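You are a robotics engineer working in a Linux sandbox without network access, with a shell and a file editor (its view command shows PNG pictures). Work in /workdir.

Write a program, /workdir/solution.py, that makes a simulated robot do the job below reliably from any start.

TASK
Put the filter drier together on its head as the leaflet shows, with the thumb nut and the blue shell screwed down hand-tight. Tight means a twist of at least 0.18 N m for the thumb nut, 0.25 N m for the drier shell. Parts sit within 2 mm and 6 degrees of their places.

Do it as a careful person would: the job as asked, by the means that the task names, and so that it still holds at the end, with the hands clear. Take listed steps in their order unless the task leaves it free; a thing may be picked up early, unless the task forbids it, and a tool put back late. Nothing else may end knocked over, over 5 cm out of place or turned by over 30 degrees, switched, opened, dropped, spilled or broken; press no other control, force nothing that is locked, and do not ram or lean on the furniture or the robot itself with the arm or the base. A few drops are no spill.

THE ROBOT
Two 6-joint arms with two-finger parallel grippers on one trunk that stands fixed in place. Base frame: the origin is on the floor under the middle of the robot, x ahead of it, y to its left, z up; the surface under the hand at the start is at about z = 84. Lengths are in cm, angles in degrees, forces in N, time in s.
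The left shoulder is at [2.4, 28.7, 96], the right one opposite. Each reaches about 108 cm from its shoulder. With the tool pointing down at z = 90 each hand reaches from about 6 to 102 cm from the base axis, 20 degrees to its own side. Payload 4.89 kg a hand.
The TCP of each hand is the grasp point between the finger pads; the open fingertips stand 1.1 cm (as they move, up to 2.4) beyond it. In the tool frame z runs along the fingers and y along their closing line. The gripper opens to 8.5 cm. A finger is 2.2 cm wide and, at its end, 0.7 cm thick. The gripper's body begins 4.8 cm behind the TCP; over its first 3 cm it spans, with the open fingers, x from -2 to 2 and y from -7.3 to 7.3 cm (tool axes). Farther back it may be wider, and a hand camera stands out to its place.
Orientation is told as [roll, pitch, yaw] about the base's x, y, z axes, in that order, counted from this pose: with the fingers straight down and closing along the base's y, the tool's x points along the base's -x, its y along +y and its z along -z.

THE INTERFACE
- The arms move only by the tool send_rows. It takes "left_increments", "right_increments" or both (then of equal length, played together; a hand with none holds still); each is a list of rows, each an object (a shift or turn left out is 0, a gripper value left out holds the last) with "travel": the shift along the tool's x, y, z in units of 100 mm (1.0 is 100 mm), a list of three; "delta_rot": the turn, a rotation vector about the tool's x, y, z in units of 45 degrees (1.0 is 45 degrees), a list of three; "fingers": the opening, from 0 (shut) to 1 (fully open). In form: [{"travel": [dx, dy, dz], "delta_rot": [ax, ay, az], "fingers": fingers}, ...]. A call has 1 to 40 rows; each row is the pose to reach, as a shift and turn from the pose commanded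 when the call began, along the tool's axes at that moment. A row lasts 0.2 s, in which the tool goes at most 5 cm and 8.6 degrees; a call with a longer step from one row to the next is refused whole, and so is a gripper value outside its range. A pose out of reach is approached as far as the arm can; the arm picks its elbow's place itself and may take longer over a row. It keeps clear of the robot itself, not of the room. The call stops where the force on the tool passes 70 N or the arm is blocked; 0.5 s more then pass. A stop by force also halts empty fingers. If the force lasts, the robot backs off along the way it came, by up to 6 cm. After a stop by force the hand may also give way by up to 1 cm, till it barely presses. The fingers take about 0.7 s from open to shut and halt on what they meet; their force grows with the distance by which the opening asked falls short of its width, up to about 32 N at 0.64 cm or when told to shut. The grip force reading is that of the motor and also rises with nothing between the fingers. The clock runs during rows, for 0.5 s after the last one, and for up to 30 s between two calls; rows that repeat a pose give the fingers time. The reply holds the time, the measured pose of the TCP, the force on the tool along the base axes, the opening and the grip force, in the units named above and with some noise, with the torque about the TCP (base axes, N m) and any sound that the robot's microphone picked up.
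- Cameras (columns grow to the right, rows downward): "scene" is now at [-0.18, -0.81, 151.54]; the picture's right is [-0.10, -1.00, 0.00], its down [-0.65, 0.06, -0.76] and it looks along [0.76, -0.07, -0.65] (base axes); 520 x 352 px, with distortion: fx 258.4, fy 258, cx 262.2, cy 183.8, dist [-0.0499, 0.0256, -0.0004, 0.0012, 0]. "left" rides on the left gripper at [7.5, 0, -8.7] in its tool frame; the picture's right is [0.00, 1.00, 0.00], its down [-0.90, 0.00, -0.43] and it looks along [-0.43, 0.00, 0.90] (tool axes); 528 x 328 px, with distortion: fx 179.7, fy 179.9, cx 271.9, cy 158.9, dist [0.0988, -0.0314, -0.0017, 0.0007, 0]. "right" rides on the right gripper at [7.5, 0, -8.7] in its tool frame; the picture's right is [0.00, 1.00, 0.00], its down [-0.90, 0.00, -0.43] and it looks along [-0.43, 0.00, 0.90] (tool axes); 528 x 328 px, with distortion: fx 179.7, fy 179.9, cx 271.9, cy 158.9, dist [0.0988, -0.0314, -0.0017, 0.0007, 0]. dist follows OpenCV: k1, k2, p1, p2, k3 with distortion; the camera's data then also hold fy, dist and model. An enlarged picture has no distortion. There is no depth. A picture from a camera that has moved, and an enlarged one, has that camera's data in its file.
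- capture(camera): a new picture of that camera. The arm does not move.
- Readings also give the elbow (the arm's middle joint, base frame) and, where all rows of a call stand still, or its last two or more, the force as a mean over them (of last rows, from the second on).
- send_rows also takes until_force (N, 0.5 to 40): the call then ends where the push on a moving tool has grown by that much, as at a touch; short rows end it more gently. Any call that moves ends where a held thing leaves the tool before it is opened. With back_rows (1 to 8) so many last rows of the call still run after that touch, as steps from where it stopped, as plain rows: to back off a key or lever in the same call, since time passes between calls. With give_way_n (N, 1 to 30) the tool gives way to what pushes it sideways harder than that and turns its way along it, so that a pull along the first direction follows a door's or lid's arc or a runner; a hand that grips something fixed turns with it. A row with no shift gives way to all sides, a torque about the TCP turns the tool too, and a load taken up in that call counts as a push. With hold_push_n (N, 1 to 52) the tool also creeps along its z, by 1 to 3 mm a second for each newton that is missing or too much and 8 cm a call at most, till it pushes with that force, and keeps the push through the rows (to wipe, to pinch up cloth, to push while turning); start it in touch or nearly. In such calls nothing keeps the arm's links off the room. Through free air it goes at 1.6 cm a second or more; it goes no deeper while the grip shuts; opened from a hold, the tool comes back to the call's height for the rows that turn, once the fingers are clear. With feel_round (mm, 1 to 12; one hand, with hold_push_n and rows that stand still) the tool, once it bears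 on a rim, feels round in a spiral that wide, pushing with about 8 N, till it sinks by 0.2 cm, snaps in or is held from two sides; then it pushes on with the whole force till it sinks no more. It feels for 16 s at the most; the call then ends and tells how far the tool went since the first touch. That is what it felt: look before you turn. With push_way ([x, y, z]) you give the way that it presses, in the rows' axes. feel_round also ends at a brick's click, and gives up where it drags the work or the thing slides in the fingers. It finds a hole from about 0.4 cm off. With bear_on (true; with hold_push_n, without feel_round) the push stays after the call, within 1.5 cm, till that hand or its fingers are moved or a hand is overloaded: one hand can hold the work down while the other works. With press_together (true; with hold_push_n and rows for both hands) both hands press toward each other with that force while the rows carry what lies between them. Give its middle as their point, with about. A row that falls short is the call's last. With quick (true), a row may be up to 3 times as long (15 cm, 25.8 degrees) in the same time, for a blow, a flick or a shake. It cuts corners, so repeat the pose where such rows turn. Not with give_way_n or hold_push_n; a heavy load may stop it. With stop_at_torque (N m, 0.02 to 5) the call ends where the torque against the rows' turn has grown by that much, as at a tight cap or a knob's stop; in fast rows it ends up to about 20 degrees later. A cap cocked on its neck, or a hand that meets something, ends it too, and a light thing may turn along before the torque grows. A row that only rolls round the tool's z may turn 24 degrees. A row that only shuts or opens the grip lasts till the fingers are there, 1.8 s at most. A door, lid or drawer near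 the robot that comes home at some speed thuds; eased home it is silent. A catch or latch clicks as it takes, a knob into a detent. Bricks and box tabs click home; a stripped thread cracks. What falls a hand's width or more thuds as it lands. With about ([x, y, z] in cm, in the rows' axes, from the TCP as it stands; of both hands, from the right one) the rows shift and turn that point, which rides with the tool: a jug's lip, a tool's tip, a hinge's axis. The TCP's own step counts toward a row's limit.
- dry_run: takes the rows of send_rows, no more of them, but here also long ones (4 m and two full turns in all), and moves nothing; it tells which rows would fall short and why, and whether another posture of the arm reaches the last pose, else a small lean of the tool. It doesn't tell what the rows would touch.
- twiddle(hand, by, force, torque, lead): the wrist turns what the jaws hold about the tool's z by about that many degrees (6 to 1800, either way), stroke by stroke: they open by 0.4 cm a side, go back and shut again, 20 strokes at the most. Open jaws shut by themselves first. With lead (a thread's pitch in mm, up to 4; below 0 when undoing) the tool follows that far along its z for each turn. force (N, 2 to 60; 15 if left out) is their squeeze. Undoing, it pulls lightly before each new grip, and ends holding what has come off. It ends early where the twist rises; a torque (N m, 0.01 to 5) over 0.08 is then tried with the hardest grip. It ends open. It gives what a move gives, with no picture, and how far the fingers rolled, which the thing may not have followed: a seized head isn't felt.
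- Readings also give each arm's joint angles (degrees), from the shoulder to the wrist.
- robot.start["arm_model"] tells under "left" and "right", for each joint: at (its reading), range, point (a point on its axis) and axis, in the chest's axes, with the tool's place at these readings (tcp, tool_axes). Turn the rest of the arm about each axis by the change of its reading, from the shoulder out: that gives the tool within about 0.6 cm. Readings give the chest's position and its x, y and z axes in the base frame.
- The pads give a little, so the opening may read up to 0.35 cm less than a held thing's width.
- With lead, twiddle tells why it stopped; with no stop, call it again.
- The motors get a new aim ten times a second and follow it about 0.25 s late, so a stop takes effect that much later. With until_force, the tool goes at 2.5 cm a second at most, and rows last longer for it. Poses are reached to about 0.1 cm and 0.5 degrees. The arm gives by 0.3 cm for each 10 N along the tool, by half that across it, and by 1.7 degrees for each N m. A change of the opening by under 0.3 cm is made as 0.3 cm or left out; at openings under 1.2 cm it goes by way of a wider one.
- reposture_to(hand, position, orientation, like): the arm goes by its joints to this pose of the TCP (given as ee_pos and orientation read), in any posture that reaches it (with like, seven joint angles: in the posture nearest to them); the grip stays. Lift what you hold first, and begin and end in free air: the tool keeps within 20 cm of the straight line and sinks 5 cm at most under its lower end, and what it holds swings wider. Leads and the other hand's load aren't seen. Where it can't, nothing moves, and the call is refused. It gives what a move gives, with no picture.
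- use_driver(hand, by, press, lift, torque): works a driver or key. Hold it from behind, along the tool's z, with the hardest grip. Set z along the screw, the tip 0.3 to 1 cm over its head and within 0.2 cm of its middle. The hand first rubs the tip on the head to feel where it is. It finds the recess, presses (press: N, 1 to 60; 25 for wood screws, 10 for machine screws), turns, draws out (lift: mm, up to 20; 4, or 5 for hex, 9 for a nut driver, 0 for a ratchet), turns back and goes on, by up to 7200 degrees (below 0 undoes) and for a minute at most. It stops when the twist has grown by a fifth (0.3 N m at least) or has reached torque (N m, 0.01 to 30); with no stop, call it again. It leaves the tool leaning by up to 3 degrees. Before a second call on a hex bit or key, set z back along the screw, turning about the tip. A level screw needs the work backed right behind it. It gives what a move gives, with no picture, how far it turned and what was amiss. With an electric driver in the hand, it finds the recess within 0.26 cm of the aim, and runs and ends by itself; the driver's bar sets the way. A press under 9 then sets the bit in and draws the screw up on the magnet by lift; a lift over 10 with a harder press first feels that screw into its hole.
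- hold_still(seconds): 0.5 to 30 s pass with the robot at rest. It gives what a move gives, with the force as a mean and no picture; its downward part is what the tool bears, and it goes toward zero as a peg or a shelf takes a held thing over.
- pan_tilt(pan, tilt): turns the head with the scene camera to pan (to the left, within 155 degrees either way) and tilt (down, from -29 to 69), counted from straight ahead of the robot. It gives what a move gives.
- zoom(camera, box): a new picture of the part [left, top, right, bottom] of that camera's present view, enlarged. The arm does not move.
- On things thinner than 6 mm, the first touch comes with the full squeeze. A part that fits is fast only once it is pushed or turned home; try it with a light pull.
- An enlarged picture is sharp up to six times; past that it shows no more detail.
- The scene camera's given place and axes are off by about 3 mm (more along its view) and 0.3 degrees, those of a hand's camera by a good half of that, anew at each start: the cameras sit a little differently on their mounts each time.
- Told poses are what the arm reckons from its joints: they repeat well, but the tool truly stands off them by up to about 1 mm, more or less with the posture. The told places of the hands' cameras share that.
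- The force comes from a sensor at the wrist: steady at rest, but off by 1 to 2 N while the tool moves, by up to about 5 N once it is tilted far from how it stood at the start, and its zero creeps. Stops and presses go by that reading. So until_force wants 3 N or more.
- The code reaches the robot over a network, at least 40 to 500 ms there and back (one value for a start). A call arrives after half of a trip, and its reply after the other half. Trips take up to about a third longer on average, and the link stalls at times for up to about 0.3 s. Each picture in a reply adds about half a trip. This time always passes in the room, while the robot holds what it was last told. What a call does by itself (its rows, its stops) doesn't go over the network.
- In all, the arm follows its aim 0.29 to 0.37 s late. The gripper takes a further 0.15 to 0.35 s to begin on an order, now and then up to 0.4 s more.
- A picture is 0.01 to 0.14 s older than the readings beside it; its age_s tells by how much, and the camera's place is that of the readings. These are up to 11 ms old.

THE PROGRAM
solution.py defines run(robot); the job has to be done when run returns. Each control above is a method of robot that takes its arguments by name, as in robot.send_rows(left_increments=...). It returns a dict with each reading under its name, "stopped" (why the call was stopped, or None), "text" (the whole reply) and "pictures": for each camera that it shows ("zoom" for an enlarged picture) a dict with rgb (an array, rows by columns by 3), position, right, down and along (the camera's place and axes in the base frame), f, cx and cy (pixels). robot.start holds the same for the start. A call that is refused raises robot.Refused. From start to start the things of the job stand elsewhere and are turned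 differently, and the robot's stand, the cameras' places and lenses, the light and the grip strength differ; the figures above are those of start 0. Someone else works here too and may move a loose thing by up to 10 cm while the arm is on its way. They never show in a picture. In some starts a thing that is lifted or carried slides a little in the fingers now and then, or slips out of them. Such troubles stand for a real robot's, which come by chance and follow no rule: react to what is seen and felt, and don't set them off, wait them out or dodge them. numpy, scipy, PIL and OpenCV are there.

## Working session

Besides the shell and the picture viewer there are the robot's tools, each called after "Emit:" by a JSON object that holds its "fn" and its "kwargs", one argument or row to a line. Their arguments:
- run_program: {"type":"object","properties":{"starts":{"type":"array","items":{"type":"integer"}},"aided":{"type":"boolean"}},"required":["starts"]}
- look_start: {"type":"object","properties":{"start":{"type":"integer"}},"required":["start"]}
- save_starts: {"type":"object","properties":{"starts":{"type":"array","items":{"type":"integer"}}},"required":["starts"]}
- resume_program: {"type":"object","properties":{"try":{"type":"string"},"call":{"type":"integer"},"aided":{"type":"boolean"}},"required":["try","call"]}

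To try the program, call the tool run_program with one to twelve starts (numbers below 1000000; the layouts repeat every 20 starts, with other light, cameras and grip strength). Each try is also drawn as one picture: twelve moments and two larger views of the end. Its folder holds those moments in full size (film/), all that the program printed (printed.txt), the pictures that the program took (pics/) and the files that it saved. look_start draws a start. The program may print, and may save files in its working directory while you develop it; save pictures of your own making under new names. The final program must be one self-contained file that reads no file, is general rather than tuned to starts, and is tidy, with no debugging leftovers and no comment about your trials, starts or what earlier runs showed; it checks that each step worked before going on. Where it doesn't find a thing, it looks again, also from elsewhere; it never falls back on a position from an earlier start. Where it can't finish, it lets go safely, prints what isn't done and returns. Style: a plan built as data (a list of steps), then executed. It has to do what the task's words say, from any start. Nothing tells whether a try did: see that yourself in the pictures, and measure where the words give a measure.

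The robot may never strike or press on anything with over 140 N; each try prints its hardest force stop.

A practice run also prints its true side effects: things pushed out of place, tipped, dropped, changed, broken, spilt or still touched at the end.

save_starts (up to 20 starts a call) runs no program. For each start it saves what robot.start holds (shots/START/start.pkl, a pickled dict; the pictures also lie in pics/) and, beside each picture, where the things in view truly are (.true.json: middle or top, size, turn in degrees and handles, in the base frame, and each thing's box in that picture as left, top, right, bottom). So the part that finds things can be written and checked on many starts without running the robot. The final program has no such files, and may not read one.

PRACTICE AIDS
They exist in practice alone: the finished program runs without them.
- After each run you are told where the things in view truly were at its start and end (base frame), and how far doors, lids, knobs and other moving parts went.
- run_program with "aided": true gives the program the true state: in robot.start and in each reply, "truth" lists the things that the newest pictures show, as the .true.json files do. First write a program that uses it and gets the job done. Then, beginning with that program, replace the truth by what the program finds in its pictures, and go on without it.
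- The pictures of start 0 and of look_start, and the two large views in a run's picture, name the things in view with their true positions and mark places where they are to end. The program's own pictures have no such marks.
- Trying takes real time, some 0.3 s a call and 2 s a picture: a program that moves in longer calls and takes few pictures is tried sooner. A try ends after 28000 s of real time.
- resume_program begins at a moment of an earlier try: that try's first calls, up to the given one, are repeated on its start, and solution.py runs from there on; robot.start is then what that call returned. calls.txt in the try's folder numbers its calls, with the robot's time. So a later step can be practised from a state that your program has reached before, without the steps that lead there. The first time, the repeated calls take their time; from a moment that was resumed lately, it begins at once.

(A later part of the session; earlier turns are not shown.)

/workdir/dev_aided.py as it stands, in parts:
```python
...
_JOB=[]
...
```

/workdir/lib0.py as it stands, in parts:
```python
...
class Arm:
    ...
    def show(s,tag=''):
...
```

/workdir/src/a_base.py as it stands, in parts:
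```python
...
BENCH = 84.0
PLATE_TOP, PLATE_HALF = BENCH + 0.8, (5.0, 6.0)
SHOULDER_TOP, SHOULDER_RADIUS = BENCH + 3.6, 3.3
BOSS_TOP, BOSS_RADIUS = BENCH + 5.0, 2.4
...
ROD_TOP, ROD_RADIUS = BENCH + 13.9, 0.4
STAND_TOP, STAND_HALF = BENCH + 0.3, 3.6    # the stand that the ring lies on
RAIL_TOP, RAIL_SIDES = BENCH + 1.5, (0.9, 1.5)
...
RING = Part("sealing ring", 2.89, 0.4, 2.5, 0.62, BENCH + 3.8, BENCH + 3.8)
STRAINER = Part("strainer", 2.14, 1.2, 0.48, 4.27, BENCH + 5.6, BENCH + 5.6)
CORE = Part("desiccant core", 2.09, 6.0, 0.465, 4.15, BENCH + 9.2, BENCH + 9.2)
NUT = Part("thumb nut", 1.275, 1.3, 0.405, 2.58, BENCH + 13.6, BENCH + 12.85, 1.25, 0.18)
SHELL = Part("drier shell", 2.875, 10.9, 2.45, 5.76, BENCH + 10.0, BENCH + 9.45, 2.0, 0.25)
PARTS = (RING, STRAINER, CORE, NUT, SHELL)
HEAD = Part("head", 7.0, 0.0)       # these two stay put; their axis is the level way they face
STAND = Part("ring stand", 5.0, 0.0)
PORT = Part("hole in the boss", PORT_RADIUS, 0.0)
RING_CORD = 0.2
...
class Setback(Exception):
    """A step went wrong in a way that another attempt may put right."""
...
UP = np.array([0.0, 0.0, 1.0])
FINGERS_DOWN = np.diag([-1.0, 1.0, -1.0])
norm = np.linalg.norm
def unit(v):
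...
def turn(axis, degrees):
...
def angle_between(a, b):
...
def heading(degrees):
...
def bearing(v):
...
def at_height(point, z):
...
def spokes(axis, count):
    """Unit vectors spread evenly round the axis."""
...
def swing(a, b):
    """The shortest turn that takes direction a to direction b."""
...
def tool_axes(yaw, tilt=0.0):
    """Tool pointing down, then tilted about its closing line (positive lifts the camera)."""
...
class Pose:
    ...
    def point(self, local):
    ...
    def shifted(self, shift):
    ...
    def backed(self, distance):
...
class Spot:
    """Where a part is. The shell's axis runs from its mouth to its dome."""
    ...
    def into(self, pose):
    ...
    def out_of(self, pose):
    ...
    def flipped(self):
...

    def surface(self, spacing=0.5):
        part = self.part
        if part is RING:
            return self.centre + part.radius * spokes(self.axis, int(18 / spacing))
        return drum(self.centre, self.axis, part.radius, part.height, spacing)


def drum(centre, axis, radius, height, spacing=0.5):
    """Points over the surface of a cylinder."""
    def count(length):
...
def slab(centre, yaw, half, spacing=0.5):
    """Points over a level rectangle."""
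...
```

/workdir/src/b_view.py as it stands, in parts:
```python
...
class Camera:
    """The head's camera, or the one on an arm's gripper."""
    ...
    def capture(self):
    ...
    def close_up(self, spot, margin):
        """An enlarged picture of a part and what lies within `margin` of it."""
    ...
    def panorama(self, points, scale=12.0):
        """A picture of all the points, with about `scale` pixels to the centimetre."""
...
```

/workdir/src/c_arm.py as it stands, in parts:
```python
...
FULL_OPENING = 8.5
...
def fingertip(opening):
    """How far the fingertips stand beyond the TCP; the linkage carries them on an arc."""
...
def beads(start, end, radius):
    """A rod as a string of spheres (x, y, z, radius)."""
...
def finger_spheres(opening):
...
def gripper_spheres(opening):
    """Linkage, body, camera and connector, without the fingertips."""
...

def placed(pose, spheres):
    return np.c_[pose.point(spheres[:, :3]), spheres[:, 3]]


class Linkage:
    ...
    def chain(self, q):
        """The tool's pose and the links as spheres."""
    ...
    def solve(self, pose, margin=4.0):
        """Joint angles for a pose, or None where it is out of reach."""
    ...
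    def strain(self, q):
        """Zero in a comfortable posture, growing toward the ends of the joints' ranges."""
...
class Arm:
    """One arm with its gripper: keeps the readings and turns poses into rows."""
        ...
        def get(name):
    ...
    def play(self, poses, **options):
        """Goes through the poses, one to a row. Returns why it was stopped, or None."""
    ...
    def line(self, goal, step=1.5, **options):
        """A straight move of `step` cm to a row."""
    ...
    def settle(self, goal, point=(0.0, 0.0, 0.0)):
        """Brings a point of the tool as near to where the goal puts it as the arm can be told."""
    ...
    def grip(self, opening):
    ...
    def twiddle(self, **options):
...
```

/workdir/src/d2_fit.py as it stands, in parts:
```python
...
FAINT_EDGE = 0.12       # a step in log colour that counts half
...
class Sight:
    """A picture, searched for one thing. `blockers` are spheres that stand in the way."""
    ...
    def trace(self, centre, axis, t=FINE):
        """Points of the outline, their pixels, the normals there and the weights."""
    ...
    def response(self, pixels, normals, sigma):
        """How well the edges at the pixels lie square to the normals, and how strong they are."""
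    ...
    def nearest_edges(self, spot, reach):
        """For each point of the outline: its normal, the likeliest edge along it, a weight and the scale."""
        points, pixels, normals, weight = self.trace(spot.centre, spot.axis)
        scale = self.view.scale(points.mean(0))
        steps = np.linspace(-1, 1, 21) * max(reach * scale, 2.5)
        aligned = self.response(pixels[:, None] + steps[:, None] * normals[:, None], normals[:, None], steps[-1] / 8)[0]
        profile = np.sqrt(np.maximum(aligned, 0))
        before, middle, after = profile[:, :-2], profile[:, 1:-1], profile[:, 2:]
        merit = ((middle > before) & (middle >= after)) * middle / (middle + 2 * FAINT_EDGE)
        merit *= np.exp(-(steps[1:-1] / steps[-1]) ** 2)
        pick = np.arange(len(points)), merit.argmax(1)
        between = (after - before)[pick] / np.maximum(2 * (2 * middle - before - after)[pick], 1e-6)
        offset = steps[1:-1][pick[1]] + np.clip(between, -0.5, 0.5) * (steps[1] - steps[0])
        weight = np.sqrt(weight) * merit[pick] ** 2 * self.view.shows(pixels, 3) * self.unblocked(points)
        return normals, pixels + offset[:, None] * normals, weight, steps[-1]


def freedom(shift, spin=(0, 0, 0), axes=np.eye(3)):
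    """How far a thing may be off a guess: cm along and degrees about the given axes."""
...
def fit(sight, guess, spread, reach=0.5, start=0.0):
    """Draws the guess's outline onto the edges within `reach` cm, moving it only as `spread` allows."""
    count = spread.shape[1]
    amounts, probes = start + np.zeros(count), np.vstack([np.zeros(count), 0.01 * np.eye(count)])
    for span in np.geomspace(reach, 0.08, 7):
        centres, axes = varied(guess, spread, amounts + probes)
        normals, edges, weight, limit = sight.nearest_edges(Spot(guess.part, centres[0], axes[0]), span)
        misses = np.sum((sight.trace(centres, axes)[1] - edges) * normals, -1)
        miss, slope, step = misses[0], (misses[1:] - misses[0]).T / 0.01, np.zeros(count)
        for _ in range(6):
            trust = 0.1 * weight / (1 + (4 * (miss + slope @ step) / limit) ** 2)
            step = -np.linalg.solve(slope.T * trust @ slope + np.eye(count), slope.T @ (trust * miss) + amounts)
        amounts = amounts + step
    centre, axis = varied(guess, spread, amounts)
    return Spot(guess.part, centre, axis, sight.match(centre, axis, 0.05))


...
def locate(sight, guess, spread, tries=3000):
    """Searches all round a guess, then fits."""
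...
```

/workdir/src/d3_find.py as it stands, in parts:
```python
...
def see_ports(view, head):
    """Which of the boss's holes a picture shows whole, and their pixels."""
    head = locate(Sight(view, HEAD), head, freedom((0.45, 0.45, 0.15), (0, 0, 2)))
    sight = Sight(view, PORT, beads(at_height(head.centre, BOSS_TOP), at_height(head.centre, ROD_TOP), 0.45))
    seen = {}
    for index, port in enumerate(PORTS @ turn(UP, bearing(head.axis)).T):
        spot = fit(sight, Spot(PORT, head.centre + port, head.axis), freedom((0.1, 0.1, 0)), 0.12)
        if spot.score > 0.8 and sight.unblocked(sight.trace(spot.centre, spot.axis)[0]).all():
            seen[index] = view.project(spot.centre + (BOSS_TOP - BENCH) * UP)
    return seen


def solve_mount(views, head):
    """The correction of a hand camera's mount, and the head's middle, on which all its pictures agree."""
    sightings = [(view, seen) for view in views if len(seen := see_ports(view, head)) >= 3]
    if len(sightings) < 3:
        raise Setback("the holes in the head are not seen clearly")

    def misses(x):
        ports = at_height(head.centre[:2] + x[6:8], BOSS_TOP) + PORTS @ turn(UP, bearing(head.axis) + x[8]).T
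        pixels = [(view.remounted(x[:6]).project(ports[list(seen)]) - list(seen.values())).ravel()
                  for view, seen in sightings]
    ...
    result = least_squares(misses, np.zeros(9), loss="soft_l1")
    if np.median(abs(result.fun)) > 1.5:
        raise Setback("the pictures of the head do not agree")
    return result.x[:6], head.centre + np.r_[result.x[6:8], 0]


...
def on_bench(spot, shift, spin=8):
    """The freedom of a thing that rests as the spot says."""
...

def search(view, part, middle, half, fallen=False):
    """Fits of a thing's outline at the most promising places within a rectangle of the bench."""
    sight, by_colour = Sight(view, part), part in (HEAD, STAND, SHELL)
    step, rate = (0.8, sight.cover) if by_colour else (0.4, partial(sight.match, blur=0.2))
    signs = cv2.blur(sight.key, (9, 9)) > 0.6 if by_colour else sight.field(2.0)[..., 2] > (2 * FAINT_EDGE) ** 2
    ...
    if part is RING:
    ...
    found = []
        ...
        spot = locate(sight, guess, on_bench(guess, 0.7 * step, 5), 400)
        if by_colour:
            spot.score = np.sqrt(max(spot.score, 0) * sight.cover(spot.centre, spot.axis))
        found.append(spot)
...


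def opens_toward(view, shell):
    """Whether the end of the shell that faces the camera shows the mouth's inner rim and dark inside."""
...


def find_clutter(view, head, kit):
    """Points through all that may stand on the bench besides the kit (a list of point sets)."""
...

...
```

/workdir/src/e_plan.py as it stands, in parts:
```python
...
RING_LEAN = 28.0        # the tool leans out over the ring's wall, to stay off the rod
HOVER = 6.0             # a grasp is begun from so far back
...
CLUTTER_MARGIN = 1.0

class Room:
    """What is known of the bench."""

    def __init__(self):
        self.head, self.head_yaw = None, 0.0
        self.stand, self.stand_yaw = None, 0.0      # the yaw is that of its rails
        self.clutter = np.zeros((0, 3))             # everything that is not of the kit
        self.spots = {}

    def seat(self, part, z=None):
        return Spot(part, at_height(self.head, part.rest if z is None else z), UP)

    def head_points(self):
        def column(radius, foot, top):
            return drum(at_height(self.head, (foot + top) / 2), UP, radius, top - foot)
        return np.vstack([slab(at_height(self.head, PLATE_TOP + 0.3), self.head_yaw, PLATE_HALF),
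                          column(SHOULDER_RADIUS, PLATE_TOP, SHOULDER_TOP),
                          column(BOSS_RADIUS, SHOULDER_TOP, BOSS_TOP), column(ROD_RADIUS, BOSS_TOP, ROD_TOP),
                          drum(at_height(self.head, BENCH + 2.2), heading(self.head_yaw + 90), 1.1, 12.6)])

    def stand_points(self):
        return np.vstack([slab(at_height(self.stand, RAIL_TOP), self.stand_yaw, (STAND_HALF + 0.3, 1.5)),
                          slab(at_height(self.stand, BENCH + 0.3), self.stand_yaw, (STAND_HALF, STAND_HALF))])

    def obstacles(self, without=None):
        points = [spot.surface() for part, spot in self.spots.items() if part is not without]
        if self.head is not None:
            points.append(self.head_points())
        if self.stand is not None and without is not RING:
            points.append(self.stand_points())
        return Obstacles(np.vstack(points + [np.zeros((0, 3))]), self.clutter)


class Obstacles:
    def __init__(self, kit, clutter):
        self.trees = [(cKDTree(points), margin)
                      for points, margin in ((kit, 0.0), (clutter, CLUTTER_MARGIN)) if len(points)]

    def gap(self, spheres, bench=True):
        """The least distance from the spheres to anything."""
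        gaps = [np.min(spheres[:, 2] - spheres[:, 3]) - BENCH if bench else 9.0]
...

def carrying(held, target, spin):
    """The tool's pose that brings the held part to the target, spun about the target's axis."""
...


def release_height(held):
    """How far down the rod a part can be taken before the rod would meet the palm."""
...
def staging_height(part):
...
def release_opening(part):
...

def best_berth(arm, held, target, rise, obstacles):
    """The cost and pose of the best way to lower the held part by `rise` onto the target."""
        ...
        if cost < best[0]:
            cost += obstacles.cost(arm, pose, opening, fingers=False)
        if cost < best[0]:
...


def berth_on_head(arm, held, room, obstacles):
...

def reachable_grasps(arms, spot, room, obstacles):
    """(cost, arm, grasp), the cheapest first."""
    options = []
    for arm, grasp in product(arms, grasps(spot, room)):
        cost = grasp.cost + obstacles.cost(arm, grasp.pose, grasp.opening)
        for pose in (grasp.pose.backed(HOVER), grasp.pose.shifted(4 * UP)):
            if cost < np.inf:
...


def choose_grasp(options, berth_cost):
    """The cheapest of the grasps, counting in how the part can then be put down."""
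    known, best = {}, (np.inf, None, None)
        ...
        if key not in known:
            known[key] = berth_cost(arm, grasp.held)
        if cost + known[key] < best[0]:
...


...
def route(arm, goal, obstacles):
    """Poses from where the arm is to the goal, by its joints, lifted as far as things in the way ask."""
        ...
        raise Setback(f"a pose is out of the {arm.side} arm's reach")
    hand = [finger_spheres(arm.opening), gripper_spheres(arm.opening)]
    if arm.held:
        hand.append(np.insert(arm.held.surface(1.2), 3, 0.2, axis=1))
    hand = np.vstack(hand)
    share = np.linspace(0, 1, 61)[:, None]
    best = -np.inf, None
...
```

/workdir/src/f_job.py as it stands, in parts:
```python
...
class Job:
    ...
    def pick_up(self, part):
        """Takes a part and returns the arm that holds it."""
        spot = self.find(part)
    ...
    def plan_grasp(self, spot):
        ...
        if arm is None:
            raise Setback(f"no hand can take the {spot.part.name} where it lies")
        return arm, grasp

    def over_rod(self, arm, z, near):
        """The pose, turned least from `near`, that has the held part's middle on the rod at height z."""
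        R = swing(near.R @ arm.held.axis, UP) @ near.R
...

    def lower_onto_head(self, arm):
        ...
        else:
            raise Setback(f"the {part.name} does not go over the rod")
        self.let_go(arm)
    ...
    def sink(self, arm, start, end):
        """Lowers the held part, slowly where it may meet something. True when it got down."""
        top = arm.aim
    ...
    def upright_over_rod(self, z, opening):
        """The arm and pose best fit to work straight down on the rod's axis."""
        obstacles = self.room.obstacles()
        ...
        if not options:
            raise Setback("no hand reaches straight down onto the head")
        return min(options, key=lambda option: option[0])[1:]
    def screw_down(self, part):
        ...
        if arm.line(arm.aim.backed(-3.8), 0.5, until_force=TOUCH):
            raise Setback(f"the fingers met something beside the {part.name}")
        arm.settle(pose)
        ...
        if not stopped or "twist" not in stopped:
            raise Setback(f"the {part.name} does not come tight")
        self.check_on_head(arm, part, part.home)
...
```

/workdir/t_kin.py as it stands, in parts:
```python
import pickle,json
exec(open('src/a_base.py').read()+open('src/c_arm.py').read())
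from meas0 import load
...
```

```bash
cd /workdir && cp -r src src_old_aided && python3 - <<'E'
import re
def sub(f,a,b,n=1):
    s=open(f).read();assert s.count(a)>=1,(f,a);open(f,'w').write(s.replace(a,b) if n==0 else s.replace(a,b,n))
f='src/a_base.py'
sub(f,'''    def surface(self, spacing=0.5):
        part = self.part
        if part is RING:
            return self.centre + part.radius * spokes(self.axis, int(18 / spacing))
        return drum(self.centre, self.axis, part.radius, part.height, spacing)
''','''    def resembles(self, other, within):
        return (self.part is other.part and norm(self.centre - other.centre) < within
                and abs(self.axis @ other.axis) > 0.97)

    def drums(self):
        """The cylinders (centre, axis, radius, height) that make up its bulk."""
        if self.part is not HEAD:
            return [] if self.part in (RING, STAND) else [(self.centre, self.axis, self.part.radius, self.part.height)]
        return [(at_height(self.centre, (foot + top) / 2), UP, radius, top - foot) for radius, foot, top in (
            (SHOULDER_RADIUS, PLATE_TOP, SHOULDER_TOP), (BOSS_RADIUS, SHOULDER_TOP, BOSS_TOP),
            (ROD_RADIUS, BOSS_TOP, ROD_TOP))]

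    def surface(self, spacing=0.5):
        points, yaw = [drum(*shape, spacing) for shape in self.drums()], bearing(self.axis)
        if self.part is RING:
            points += [self.centre + RING.radius * spokes(self.axis, int(18 / spacing))]
        elif self.part is HEAD:
            points += [slab(at_height(self.centre, PLATE_TOP + 0.3), yaw, PLATE_HALF),
                       drum(at_height(self.centre, BENCH + 2.2), heading(yaw + 90), 1.1, 12.6)]
        elif self.part is STAND:
            points += [slab(at_height(self.centre, RAIL_TOP), yaw, (STAND_HALF + 0.3, RAIL_SIDES[1])),
                       slab(at_height(self.centre, STAND_TOP), yaw, (STAND_HALF, STAND_HALF))]
        return np.vstack(points)

    def spheres(self):
        """Its bulk as spheres (x, y, z, radius)."""
        points = [drum(centre, axis, max(radius - 0.4, 0), height - 0.8, 0.7)
                  for centre, axis, radius, height in self.drums()]
        return np.insert(np.vstack(points + [np.zeros((0, 3))]), 3, 0.5, axis=1)
''')
f='src/d2_fit.py'
sub(f,'''        return normals, pixels + offset[:, None] * normals, weight, steps[-1]
''','''        return normals, pixels + offset[:, None] * normals, weight, np.full(len(points), steps[-1])

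    def pixels(self, centre, axis):
        return self.trace(centre, axis)[1]


class Sights(list):
    """Several pictures of one thing, fitted together."""

    def match(self, centre, axis, blur):
        return np.mean([sight.match(centre, axis, blur) for sight in self], 0)

    def nearest_edges(self, spot, reach):
        return map(np.concatenate, zip(*(sight.nearest_edges(spot, reach) for sight in self)))

    def pixels(self, centre, axis):
        return np.concatenate([sight.pixels(centre, axis) for sight in self], -2)
''')
sub(f,'sight.trace(centres, axes)[1] - edges','sight.pixels(centres, axes) - edges')
f='src/d3_find.py'
sub(f,'''def search(view, part, middle, half, fallen=False):
    """Fits of a thing's outline at the most promising places within a rectangle of the bench."""
    sight, by_colour = Sight(view, part), part in (HEAD, STAND, SHELL)
''','''def search(sight, middle, half, fallen=False):
    """Fits of a thing's outline at the most promising places within a rectangle of the bench."""
    view, part = sight.view, sight.part
    by_colour = part in (HEAD, STAND, SHELL)
''')
sub(f,'''        if by_colour:
            spot.score''','''        if part in (STAND, SHELL):
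            spot.score''')
s=open(f).read()
a=s.index('def opens_toward');b=s.index('def find_clutter')
s=s[:a]+'''def mouth_score(sight, shell):
    """How plainly the end that is taken for the shell's mouth shows an inner rim."""
    shell = locate(sight, shell, on_bench(shell, 0.6, 5))
    _, pixels, normals, _ = sight.trace(shell.centre, shell.axis)
    aligned, strength = sight.response(pixels[-len(FINE):], normals[-len(FINE):], 1.0)
    return np.mean(aligned / (strength + FAINT_EDGE ** 2))


'''+s[b:]
open(f,'w').write(s)

f='src/e_plan.py'
s=open(f).read()
a=s.index('class Room:');b=s.index('def carrying')
s=s[:a]+'''class Room:
    """What is known of the bench."""

    def __init__(self):
        self.spots = {}
        self.clutter = np.zeros((0, 3))     # everything that is not of the kit

    @property
    def head(self):
        return self.spots[HEAD].centre

    def seat(self, part, z=None):
        return Spot(part, at_height(self.head, part.rest if z is None else z), UP)

    def on_head(self, spot):
        return spot.resembles(self.seat(spot.part), 1.3)

    def ring_rest(self):
        return Spot(RING, at_height(self.spots[STAND].centre, RAIL_TOP + RING_CORD), UP)

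    def on_stand(self, spot):
        return STAND in self.spots and spot.resembles(self.ring_rest(), 1.4)

    def obstacles(self, *without):
        points = [spot.surface() for part, spot in self.spots.items() if part not in without]
        return Obstacles(np.vstack(points + [np.zeros((0, 3))]), self.clutter)

    def blockers(self, without):
        spheres = [spot.spheres() for part, spot in self.spots.items() if part is not without]
        return np.vstack(spheres + [np.zeros((0, 4))])


class Obstacles:
    def __init__(self, kit, clutter):
        self.kit, self.clutter = cKDTree(kit), cKDTree(clutter)

    def gaps(self, spheres):
        """The least distances from the spheres to the bench, the kit and the clutter."""
        centres, radii = spheres[:, :3], spheres[:, 3]
        distances = [tree.query(centres, distance_upper_bound=15)[0] for tree in (self.kit, self.clutter)]
        return np.min([centres[:, 2] - BENCH, distances[0], distances[1] - CLUTTER_MARGIN] - radii, axis=1)

    def gap(self, spheres):
        return self.gaps(spheres).min()

    def cost(self, arm, pose, opening, fingers=True):
        """What speaks against standing at a pose: infinite where it can't be done."""
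        q = arm.linkage.solve(pose)
        if q is None:
            return np.inf
        links, body = arm.linkage.chain(q)[1], placed(pose, gripper_spheres(opening))
        forearm = links[:10]
        own = np.min(norm(body[:, None, :3] - forearm[:, :3], axis=-1) - body[:, 3:] - forearm[:, 3])
        gaps = np.minimum(np.minimum(self.gaps(body), self.gaps(links) - 1.0), own - 1.0)
        if fingers:
            tips = self.gaps(placed(pose, finger_spheres(opening)))
            gaps = np.minimum(gaps, np.r_[9.0 if tips[0] > -0.05 else 0.0, tips[1:]])
        if min(gaps[:2]) < 0.05 or gaps[2] < -2.5:     # the clutter's bulk is only roughly known
            return np.inf
        return arm.linkage.strain(q) + 4 * max(1 - gaps.min() / 2.0, 0) ** 2


@dataclass
class Grasp:
    pose: Pose
    opening: float      # of the jaws on the way in
    cost: float
    spot: Spot

    @property
    def held(self):
        return self.spot.into(self.pose)

    def unlike(self, other):
        """Zero for the same hold on a part, growing with the difference."""
        return (norm(self.pose.R - other.pose.R)
                + norm(self.pose.p - self.spot.centre - other.pose.p + other.spot.centre) / 5)


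def lowest_corner(opening, tilt):
    """How far the fingers reach down under the TCP."""
    return fingertip(opening) * np.cos(np.radians(tilt)) + 1.1 * abs(np.sin(np.radians(tilt)))


def by_the_cord(side, flip, lean, depth, radius=2.65):
    """From the ring's middle: the pose with the fingertips `depth` past its cord."""
    R = turn(heading(side + 90), lean) @ tool_axes(side + 90 + flip)
    return Pose(radius * heading(side) - (fingertip(0.6) - depth) * R[:, 2], R)


def ring_holds(spot, room):
    """By the wall, with the very ends of the fingers; on the stand, beside its rails."""
    if room.on_stand(spot):
        rails = bearing(room.spots[STAND].axis)
        for side, skew, flip in product((-90, 90), (-20, 0, 20), (0, 180)):
            yield by_the_cord(rails + side + skew, flip, RING_LEAN, 0.4), 1.3, abs(skew) / 60
    else:
        for side, flip, lean, depth in product(range(0, 360, 30), (0, 180), (RING_LEAN, 12, 0), (0.4, RING_CORD)):
            yield by_the_cord(side, flip, lean, depth), 1.5, 8 * (0.4 - depth)


def standing_holds(part):
    for yaw, tilt in product(range(0, 360, 15), (0, 15, 30, 45, -20, -45)):
        R = tool_axes(yaw, tilt)
        if part.height > 3:
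            p = (part.height / 2 - 1.4) * UP - (fingertip(part.width) - 1.3) * R[:, 2]
        else:
            p = at_height(-(fingertip(part.width) - 1.1 * abs(np.tan(np.radians(tilt)))) * R[:, 2],
                          0.2 - part.height / 2 + lowest_corner(part.width, tilt))
        yield Pose(p, R), part.width + 1.7, abs(tilt) / 30


def lying_holds(part, level):
    """Slanted toward the end that is to go down, so that the part can be stood up."""
    for flip, slant in product((0, 180), (45, 35, 25, 12, 0)):
        R = tool_axes(bearing(level) + flip, -slant if flip else slant)
        height = max(lowest_corner(part.width, slant) + 0.3 - part.radius, 0.4)
        p = min(part.height / 6, 1.8) * level - R[:, 2] * height / np.cos(np.radians(slant))
        yield Pose(p, R), min(part.width + 2.2, FULL_OPENING), (45 - slant) / 30 + flip / 180


def grasps(spot, room):
    """The holds are laid out for a part that rests square, and then tipped with it."""
    part = spot.part
    for end in [spot, spot.flipped()] if spot.lying and part not in (RING, SHELL) else [spot]:
        square = np.sign(end.axis[2]) * UP
        if part is RING:
            holds = ring_holds(end, room)
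        elif spot.lying:
            square = unit(end.axis * [1, 1, 0])
            holds = lying_holds(part, square)
        else:
            holds = standing_holds(part)
        tip = swing(square, end.axis)
        for pose, opening, cost in holds:
            yield Grasp(Pose(spot.centre + tip @ pose.p, tip @ pose.R), opening, cost, end)


'''+s[b:]
s=s.replace('''def reachable_grasps(arms, spot, room, obstacles):
    """(cost, arm, grasp), the cheapest first."""
    options = []
    for arm, grasp in product(arms, grasps(spot, room)):
        cost = grasp.cost + obstacles.cost(arm, grasp.pose, grasp.opening)
''','''def places_to_put_down(part, room, obstacles):
    """The ring goes on its stand, other parts on free bench; upright comes first."""
    if part is RING and STAND in room.spots:
        return [room.ring_rest()]
    cells = sorted(slab(room.head - [4, 0, 0], 0, (10, 20), 4.0), key=lambda cell: (
        norm(cell - room.head) / 8 - min(obstacles.gaps(np.r_[cell + 2 * UP, 0][None])[1:].min(), 10)))
    ways = [(BENCH + part.height / 2, UP)] + [(BENCH + part.radius, axis) for axis in heading(np.arange(0, 360, 90))]
    return [Spot(part, at_height(cell, z), axis) for (z, axis), cell in product(ways, cells[:3])]


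def berth_on_bench(arm, held, room, obstacles):
    for rank, place in enumerate(places_to_put_down(held.part, room, obstacles)):
        place.centre = place.centre + 0.6 * UP
        cost, pose = best_berth(arm, held, place, 4.0, obstacles, fingers=True)
        if pose is not None:
            return cost + rank, pose
    return np.inf, None


def reachable_grasps(arms, spot, room, failed):
    """(cost, arm, grasp), the cheapest first. Grasps like those that have failed come late."""
    options, obstacles = [], room.obstacles(spot.part, room.on_stand(spot) and STAND)
    for arm, grasp in product(arms, grasps(spot, room)):
        cost = grasp.cost + obstacles.cost(arm, grasp.pose, grasp.opening)
        cost += 3 * sum(grasp.spot.resembles(old.spot, 1.5) and grasp.unlike(old) < 0.8 for old in failed)
''')
s=s.replace('def best_berth(arm, held, target, rise, obstacles):','def best_berth(arm, held, target, rise, obstacles, fingers=False):')
s=s.replace('cost += obstacles.cost(arm, pose, opening, fingers=False)','cost += obstacles.cost(arm, pose, opening, fingers)')
s=s.replace('''def choose_grasp(options, berth_cost):
    """The cheapest of the grasps, counting in how the part can then be put down."""''','''def choose_grasp(options, berth):
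    """The cheapest of the grasps, counting in how the part can then be put down."""''')
s=s.replace("known[key] = berth_cost(arm, grasp.held)","known[key] = berth(arm, grasp.held)[0]")
s=s.replace('''    hand = [finger_spheres(arm.opening), gripper_spheres(arm.opening)]
    if arm.held:
        hand.append(np.insert(arm.held.surface(1.2), 3, 0.2, axis=1))
    hand = np.vstack(hand)
''','''    hand = hand_spheres(arm.opening)
    if arm.held:
        hand = np.vstack([hand, np.insert(arm.held.surface(1.2), 3, 0.2, axis=1)])
''')
open(f,'w').write(s)
sub('src/c_arm.py','''def placed(pose, spheres):''','''def hand_spheres(opening):
    return np.vstack([finger_spheres(opening), gripper_spheres(opening)])


def placed(pose, spheres):''')
E
rm src/f_job.py src/g_look.py
cat > src/f1_move.py <<'E'


# ---------------------------------------------------------------- moving

TOUCH = 4.0             # N
PARKED = np.array([36.0, -50.0, 120.0])     # the right hand, up and aside, where it hides nothing


class Mover:
    """The two arms over the bench."""

    def __init__(self, robot):
        self.robot = robot
        self.arms = [Arm(robot, "left"), Arm(robot, "right")]
        self.room = Room()

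    def travel(self, arm, goal):
        for other in self.arms:
            if other is not arm:
                self.park(other)
        self.drive(arm, goal)

    def drive(self, arm, goal):
        stopped = arm.play(route(arm, goal, self.room.obstacles()))
        self.check_hold(arm)
        if stopped:
            raise Setback(f"the {arm.side} arm was stopped on its way: {stopped}")

    def park(self, arm):
        goal = Pose(PARKED * arm.linkage.mirror, FINGERS_DOWN)
        if norm(arm.pose.p - goal.p) > 2:
            self.drive(arm, goal)

    def park_both(self):
        for arm in self.arms:
            self.park(arm)

    def lift(self, arm, height):
        arm.line(arm.aim.shifted(height * UP), 1.0)
        self.check_hold(arm)

    @staticmethod
    def check_hold(arm):
        if arm.held and not arm.holds(arm.held.part):
            part, arm.held = arm.held.part, None
            raise Setback(f"the {part.name} slipped out of the fingers")
E
cat > src/f2_look.py <<'E'


# ---------------------------------------------------------------- looking

SURE = {STAND: 0.5, SHELL: 0.58, CORE: 0.6, RING: 0.6, STRAINER: 0.7, NUT: 0.72}    # in the order of search
SEEN = 0.45             # a fit under this is not believed
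LOOKOUTS = [(-4, 0), (-8, 20), (-8, -20), (10, 16), (10, -16), (-16, 0)]    # from the head


class Watcher(Mover):
    """Finds things with the head's camera and measures them with those on the hands."""

    def __init__(self, robot):
        super().__init__(robot)
        self.scene = Camera(robot)
        self.cameras = {arm: Camera(robot, arm) for arm in self.arms}
        self.rods = {}          # where each arm, by its own reckoning, finds the rod
        self.fitted = set()
        self.disturbed = set()  # parts that may lie any way up
        self.doubts = []        # sightings that came to nothing

    # ------------------------------------------------------------ the head

    def look_for_head(self, middle, half):
        way = middle - self.scene.last.place
        self.robot.pan_tilt(pan=bearing(way), tilt=min(90 - angle_between(unit(way), -UP), 68))
        self.scene.capture()
        sight = Sight(self.scene.panorama(slab(middle, 0, half, 4.0)), HEAD)
        return max((spot for spot in search(sight, middle, half) if spot.score > SEEN), key=score_of, default=None)

    def find_head(self):
        self.park_both()
        for pan in (0, 35, -35):
            head = self.look_for_head(at_height(70 * heading(pan), BENCH), (26, 30))
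            head = head and self.look_for_head(head.centre, (10, 14))
            if head:
                self.room.spots[HEAD] = head
                return
        raise Setback("the head is not in sight")

    def calibration_poses(self, arm):
        """Poses over the head that differ as much as they can."""
        obstacles = self.room.obstacles()
        poses = [Pose(at_height(self.room.head, ROD_TOP + 4.5), tool_axes(yaw, tilt))
                 for yaw, tilt in product(range(0, 360, 30), (0, 30, -25))]
        poses = [pose for pose in poses if obstacles.cost(arm, pose, FULL_OPENING) < 1.0]
        chosen = sorted(poses, key=lambda pose: (round(pose.R[2, 2], 2), -abs(arm.linkage.solve(pose)[5])))[:1]
        while len(chosen) < min(5, len(poses)):
            chosen.append(max(poses, key=lambda pose: min(
                norm(pose.R - other.R) + norm(pose.R[:, 2] - other.R[:, 2]) for other in chosen)))
        return sorted(chosen, key=lambda pose: arm.linkage.solve(pose)[5])

    def calibrate(self):
        """Each hand looks at the holes in the head from several sides; the scene camera is then set by that."""
        head = self.room.spots[HEAD]
        for arm, camera in self.cameras.items():
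            camera.mount, views = np.zeros(6), []
            for pose in self.calibration_poses(arm):
                self.travel(arm, pose)
                views.append(camera.close_up(Spot(PORT, at_height(head.centre, BOSS_TOP), UP), 4.0))
            if solved := solve_mount(views, head):
                camera.mount, self.rods[arm] = solved
        if not self.rods:
            raise Setback("the holes in the head are not seen clearly")
        shift = np.mean(list(self.rods.values()), 0) - head.centre
        self.scene.mount[:3] += shift @ self.scene.last.axes
        for spot in self.room.spots.values():
            spot.centre = spot.centre + shift

    # ------------------------------------------------------------ the loose parts

    def vantage(self, spot, distance, preference):
        """The best arm and pose to look at the near end of a thing; `preference` rates the line of sight."""
        obstacles, screens = self.room.obstacles(), self.room.obstacles(spot.part)
        best = np.inf, None, None
        for arm, yaw, tilt in product(self.rods or self.arms, range(0, 360, 20), (0, 18, 36)):
            R, seat = tool_axes(yaw, tilt), self.cameras[arm].seat
            look = R @ seat.R[:, 2]
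            end = spot.centre - np.sign(look @ spot.axis) * spot.part.height / 2 * spot.axis
            pose = Pose(end - distance * look - R @ seat.p, R)
            cost = preference(look) + norm(pose.p - arm.pose.p) / 60 + norm(pose.R - arm.pose.R) / 5
            if cost < best[0]:
                cost += obstacles.cost(arm, pose, arm.opening)
                cost += 3 * (screens.gap(beads(end - distance * look, end - 3 * look, 1.0)) < 0)
            if cost < best[0]:
                best = cost, arm, pose
        if best[1] is None:
            raise Setback(f"no hand gets a view of the {spot.part.name}")
        return best[1:]

    def blockers(self, arm, part):
        return np.vstack([self.room.blockers(part), placed(arm.pose, hand_spheres(arm.opening))])

    def sight(self, arm, spot, margin):
        return Sight(self.cameras[arm].close_up(spot, margin), spot.part, self.blockers(arm, spot.part))

    def sight_from(self, spot, margin, preference, distance=21):
        arm, pose = self.vantage(spot, distance, preference)
        self.travel(arm, pose)
        return self.sight(arm, spot, margin)

    def overviews(self):
        """Pictures of the bench with what they cover: by the scene camera, then by a hand from place to place."""
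        middle, half = self.room.head, (26, 40)
        yield self.scene.panorama(slab(middle, 0, half, 4.0)), self.room.blockers, middle, half
        for offset in LOOKOUTS:
            middle, half = self.room.head + [*offset, 0], (16, 16)
            try:
                arm, pose = self.vantage(Spot(HEAD, middle, UP), 38, lambda look: 5 * look[2])
            except Setback:
                continue
            self.travel(arm, pose)
            yield self.cameras[arm].panorama(slab(middle, 0, half, 4.0), 10), partial(self.blockers, arm), middle, half

    def pick_out(self, sight, middle, half):
        """The likeliest place of a thing in a picture."""
        part = sight.part
        found = search(sight, middle, half)
        if part in self.disturbed:
            found += search(sight, middle, half, fallen=True)
            found.append(locate(sight, self.room.seat(part), seat_freedom(part)))
        for spot in found:
            spot.score -= 0.25 * sum(spot.resembles(old, 2.0) for old in self.doubts)
            spot.score -= max(norm(spot.centre - self.room.head) - 32, 0) / 60
            if part is RING and STAND in self.room.spots and not self.room.on_head(spot):
                spot.score -= 0.15 * (self.room.on_stand(spot) != (spot.centre[2] > RAIL_TOP))
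        return max(found, key=score_of, default=Spot(part, middle, UP))

    def survey(self, *wanted):
        """Brings the map up to date, looking from further places until the wanted things are surely seen."""
        self.park_both()
        room, plain, best = self.room, self.scene.capture(), {}
        sought = [part for part in SURE if part not in self.fitted and (part is not STAND or part not in room.spots)]
        for view, blockers, middle, half in self.overviews():
            for part in sought:
                spot = self.pick_out(Sight(view, part, blockers(part)), middle, half)
                if spot.score > best.get(part, 0.3 if part in wanted else SURE[part]):
                    room.spots[part], best[part] = spot, spot.score
            room.clutter = find_clutter(plain, room.head, [spot.surface() for spot in room.spots.values()])
            sought = [part for part in sought if part in wanted and best.get(part, 0) < SURE[part]]
            if not sought:
                return

    def find(self, part):
        self.room.spots.pop(part, None)
        self.survey(part)
        if part not in self.room.spots:
            raise Setback(f"the {part.name} is nowhere to be seen")
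        return self.room.spots[part]

    def confirm(self, guess, spot):
        """Enters a close measurement in the map, or else doubts the sighting that led to it."""
        if spot.score < SEEN:
            self.doubts.append(guess)
            raise Setback(f"the {spot.part.name} is not where it was seen")
        self.room.spots[spot.part] = spot
        return spot

    def look_at(self, arm, spot):
        """Measures a part that rests as the spot says, from where the hand stands."""
        return self.confirm(spot, locate(self.sight(arm, spot, 2.5), spot, on_bench(spot, 1.0)))

    def measure_freely(self, spot):
        """Measures a part that may lean on something, from two sides."""
        sights = Sights([self.sight_from(spot, 3.5, lambda look: 2 * look[2])])
        sights.append(self.sight_from(spot, 3.5, lambda look: 5 * look @ sights[0].view.axes[:, 2]))
        square = locate(sights, spot, on_bench(spot, 1.2, 12))
        free = locate(sights, square, freedom((1.0, 1.0, 0.8), (15, 15, 15)), 20000)
        return self.confirm(spot, free if free.score > square.score + 0.08 else square)

    def tell_ends(self, shell):
        """The shell with its axis from mouth to dome, told by looking at its ends."""
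        scores = []
        for end in (shell, shell.flipped()):
            sight = self.sight_from(end, 2.0, lambda look: -8 * min(look @ end.axis, 0.7))
            facing = unit(end.centre - end.axis * SHELL.height / 2 - sight.view.place) @ end.axis
            scores.append(mouth_score(sight, end) if facing > 0.3 else 0.6)
        return shell if scores[0] >= scores[1] else shell.flipped()

    def look_in_hand(self, arm):
        """Measures how the part lies in the jaws: as it was taken, unless it has plainly slid."""
        guess, R = arm.held.out_of(arm.pose), arm.pose.R
        sight, give = self.sight(arm, guess, 1.5), 4.0 * (guess.part is RING)
        firm = fit(sight, guess, freedom((0.15, 0.05, 0.05 + give / 30), (give, give / 2, give), R), 0.3)
        slid = locate(sight, guess, freedom((0.6, 0.06, 0.6), (give, 6, give), R))
        best = slid if slid.score > firm.score + 0.1 else firm
        if best.score > 0.3:
            arm.held = best.into(arm.pose)

    def inspect(self, part):
        """Measures a part that has been put on the head, from a second side if the first does not show it."""
        seat, sights = self.room.seat(part), Sights()
        for _ in range(2):
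            sights.append(self.sight_from(seat, 1.5, lambda look: 3 * abs(look[2] + 0.72) + sum(
                3 * look @ sight.view.axes[:, 2] for sight in sights)))
            spot = locate(sights, seat, seat_freedom(part))
            if spot.score > SEEN:
                break
        return self.confirm(seat, spot)
E
cat > src/f3_job.py <<'E'


# ---------------------------------------------------------------- the job

TWIST_RESERVE = 1.5     # parts are tightened to so many times the least twist


class Job(Watcher):
    def __init__(self, robot):
        super().__init__(robot)
        self.failed_grasps = []

    # ------------------------------------------------------------ taking

    def plan_grasp(self, spot):
        """A hold that takes the part to the head; failing that, to a place where it can be taken anew."""
        options = reachable_grasps(self.rods, spot, self.room, self.failed_grasps)
        for berth in (berth_on_head, berth_on_bench):
            arm, grasp = choose_grasp(options, partial(berth, room=self.room, obstacles=self.room.obstacles(spot.part)))
            if arm:
                return arm, grasp
        self.doubts.append(spot)
        raise Setback(f"no hand can take the {spot.part.name} where it lies")

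    def hover(self, spot):
        """Brings a hand over a part and measures it from there. Returns the arm and its grasp."""
        for _ in range(3):
            arm, planned = self.plan_grasp(spot)
            arm.grip(planned.opening)
            self.travel(arm, planned.pose.backed(HOVER))
            spot = self.look_at(arm, spot)
            if spot.resembles(planned.spot, 0.8):
                return arm, min(grasps(spot, self.room), key=planned.unlike)
        raise Setback(f"the {spot.part.name} does not stay in one place")

    def pick_up(self, spot):
        """Takes a part and returns the arm that holds it."""
        part = spot.part
        arm, grasp = self.hover(spot)
        arm.line(grasp.pose.backed(HOVER), 1.0)
        blocked = arm.line(grasp.pose.backed(0.6), 0.5, until_force=TOUCH)
        if not blocked:
            arm.settle(grasp.pose.backed(0.4), grasp.held.centre)
            arm.line(arm.aim.backed(-0.4), 0.15, until_force=TOUCH)
            arm.grip(0)
        if blocked or not arm.holds(part):
            self.failed_grasps.append(grasp)
            arm.grip(grasp.opening)
            arm.line(grasp.pose.backed(HOVER))
            raise Setback(f"the fingers did not get a hold on the {part.name}")
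        arm.held = grasp.held
        del self.room.spots[part]
        round_rod = norm((spot.centre - self.room.head)[:2]) < part.radius
        self.lift(arm, staging_height(part) + 1.5 - spot.centre[2] if round_rod else 4.0)
        return arm

    # ------------------------------------------------------------ putting

    @staticmethod
    def held_height(arm):
        return arm.pose.point(arm.held.centre)[2]

    def over_rod(self, arm, z, near):
        """The pose, turned least from `near`, that has the held part's middle on the rod at height z."""
        R = swing(near.R @ arm.held.axis, UP) @ near.R
        return Pose(at_height(self.rods[arm], z) - R @ arm.held.centre, R)

    def sink(self, arm, end):
        """Lowers the held part, slowly where it may meet something. True when it got down."""
        entry = ROD_TOP + arm.held.part.height / 2
        for z, step in ((max(entry - 0.8, end), 0.15), (end + 1.0, 0.5), (end - 0.15, 0.15)):
            drop = self.held_height(arm) - z
            stopped = drop > 0.1 and arm.line(arm.aim.shifted(-drop * UP), step, until_force=TOUCH + 1)
            self.check_hold(arm)
            if stopped:
                break
        return self.held_height(arm) < end + 0.3

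    def feel_in(self, arm, end):
        """Feels round for the way on, where the held part has come down on an edge."""
        if arm.held.part is RING:
            return False
        before = self.held_height(arm)
        arm.play([arm.aim] * 3, hold_push_n=TOUCH + 1, feel_round=4, push_way=list(-UP @ arm.aim.R))
        self.check_hold(arm)
        return self.held_height(arm) < before - 0.2 and self.sink(arm, end)

    def lower_onto_head(self, arm):
        part = arm.held.part
        self.look_in_hand(arm)
        _, berth = berth_on_head(arm, arm.held, self.room, self.room.obstacles())
        if berth is None:
            raise Setback(f"the {part.name} has to be put down and taken anew")
        self.travel(arm, self.over_rod(arm, staging_height(part), berth))
        for _ in range(3):
            self.look_in_hand(arm)
            arm.settle(self.over_rod(arm, ROD_TOP + 0.4 + part.height / 2, arm.pose), arm.held.centre)
            self.check_hold(arm)
            end = release_height(arm.held)
            if self.sink(arm, end) or self.feel_in(arm, end):
                return self.let_go(arm)
            self.lift(arm, staging_height(part) - self.held_height(arm))
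        raise Setback(f"the {part.name} does not go over the rod")

    def let_go(self, arm):
        spot, arm.held = arm.held.out_of(arm.pose), None
        self.room.spots[spot.part] = spot
        arm.grip(release_opening(spot.part))
        arm.line(arm.aim.backed(HOVER), 1.0)

    def put_down(self, arm):
        _, berth = berth_on_bench(arm, arm.held, self.room, self.room.obstacles())
        if berth:
            self.travel(arm, berth.shifted(4 * UP))
        arm.line(arm.aim.shifted((BENCH - self.held_height(arm)) * UP), 0.25, until_force=TOUCH)
        self.check_hold(arm)
        self.let_go(arm)

    def press_ring(self, ring):
        """Pushes the ring's high side down with the shut fingertips."""
        obstacles, high, options = self.room.obstacles(RING), bearing(-ring.axis), []
        for arm, aside, flip in product(self.rods, range(-60, 61, 20), (0, 180)):
            pose = by_the_cord(high + aside, flip, RING_LEAN, 0.0, 3.2).shifted(at_height(self.rods[arm], RING.home))
            cost = abs(aside) / 20 + sum(obstacles.cost(arm, p, 0.0, fingers=False) for p in (pose, pose.backed(HOVER)))
            options.append((cost + norm(arm.pose.p - pose.p) / 60 + norm(arm.pose.R - pose.R) / 5, arm, pose))
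        cost, arm, pose = min(options, key=lambda option: option[0])
        if cost == np.inf:
            raise Setback("no hand reaches the ring's high side")
        above = pose.shifted(2.2 * UP)
        arm.grip(0)
        self.travel(arm, above.backed(HOVER))
        arm.settle(above)
        arm.line(arm.aim.shifted(-2.3 * UP), 0.15, until_force=2 * TOUCH)
        arm.line(above)
        arm.line(above.backed(HOVER))

    # ------------------------------------------------------------ the steps

    def put_on(self, part):
        spot = self.find(part)
        if not self.room.on_head(spot):
            if part in self.disturbed:
                spot = self.measure_freely(spot)
            self.disturbed.add(part)
            arm = self.pick_up(self.tell_ends(spot) if part is SHELL else spot)
            self.lower_onto_head(arm)
        spot = self.inspect(part)
        for _ in range(5 * (part is RING)):
            if spot.centre[2] + RING.radius * norm(spot.axis[:2]) < RING.home + 0.45:
                break
            self.press_ring(spot)
            spot = self.inspect(part)
        if spot.centre[2] > part.rest + 0.35:
            raise Setback(f"the {part.name} does not sit down on the head")
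        self.room.spots[part] = self.room.seat(part)
        self.fitted.add(part)

    def upright_over_rod(self, z, opening):
        """The arm and pose best fit to work straight down on the rod's axis."""
        obstacles = self.room.obstacles()
        options = []
        for arm, yaw in product(self.rods, range(0, 360, 30)):
            pose = Pose(at_height(self.rods[arm], z), tool_axes(yaw))
            cost = obstacles.cost(arm, pose.backed(4.5), opening)
            if cost < np.inf:
                away = norm(arm.pose.p - pose.p) / 100
                options.append((cost + away + abs(arm.linkage.solve(pose.backed(4.5))[5]) / 200, arm, pose))
        if not options:
            raise Setback("no hand reaches straight down onto the head")
        return min(options, key=lambda option: option[0])[1:]

    def screw_down(self, part):
        top = self.room.spots[part].centre[2] + part.height / 2
        z = top - (part.height - 0.25 if part is NUT else 3.3) + fingertip(part.width)
        arm, pose = self.upright_over_rod(z, release_opening(part))
        arm.grip(release_opening(part))
        self.travel(arm, pose.backed(4.5))
        arm.settle(pose.backed(3.8))
        if arm.line(arm.aim.backed(-3.8), 0.5, until_force=TOUCH):
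            raise Setback(f"the fingers met something beside the {part.name}")
        arm.settle(pose)
        for _ in range(5):
            stopped = arm.twiddle(by=1800, lead=part.pitch, torque=TWIST_RESERVE * part.tight)
            if stopped:
                break
        arm.line(arm.aim.backed(4.5), 1.0)
        height = self.inspect(part).centre[2]
        if not stopped or "twist" not in stopped:
            raise Setback(f"the {part.name} does not come tight")
        if height > part.home + 0.35:
            raise Setback(f"the {part.name} has come tight before it is down")
        self.room.spots[part] = self.room.seat(part, part.home)

    def recover(self):
        """Gets the hands out from among the things and empties them."""
        for arm in self.arms:
            if arm.pose.p[2] < ROD_TOP + 6:
                self.lift(arm, min(ROD_TOP + 10 - arm.pose.p[2], 14))
            if arm.held:
                self.put_down(arm)
E
cat > src/h_run.py <<'E'


# ---------------------------------------------------------------- the plan

@dataclass
class Step:
    title: str
    action: str
    arguments: tuple = ()
    attempts: int = 3


PLAN = [
    Step("find the head", "find_head"),
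    Step("look the bench over", "survey", (STAND, *PARTS)),
    Step("measure the head with the hand cameras", "calibrate"),
    Step("put the sealing ring on", "put_on", (RING,), 10),
    Step("put the strainer on", "put_on", (STRAINER,), 10),
    Step("put the desiccant core on", "put_on", (CORE,), 10),
    Step("put the thumb nut on", "put_on", (NUT,), 10),
    Step("screw the thumb nut down", "screw_down", (NUT,)),
    Step("put the shell on", "put_on", (SHELL,), 10),
    Step("screw the shell down", "screw_down", (SHELL,)),
    Step("take the hands clear", "park_both"),
]
GIVING_UP = [
    Step("let go", "recover"),
    Step("take the hands clear", "park_both"),
]


def attempt(job, step):
    """Carries a step out, trying again after a setback. True when it is done."""
    for tries in range(step.attempts):
        try:
            if tries:
                job.recover()
            getattr(job, step.action)(*step.arguments)
            return True
        except (Setback, job.robot.Refused) as setback:
            print(f"{step.title}: {setback}")
    return False


def run(robot):
    job = Job(robot)
    for index, step in enumerate(PLAN):
        if not attempt(job, step):
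            for last in GIVING_UP:
                attempt(job, last)
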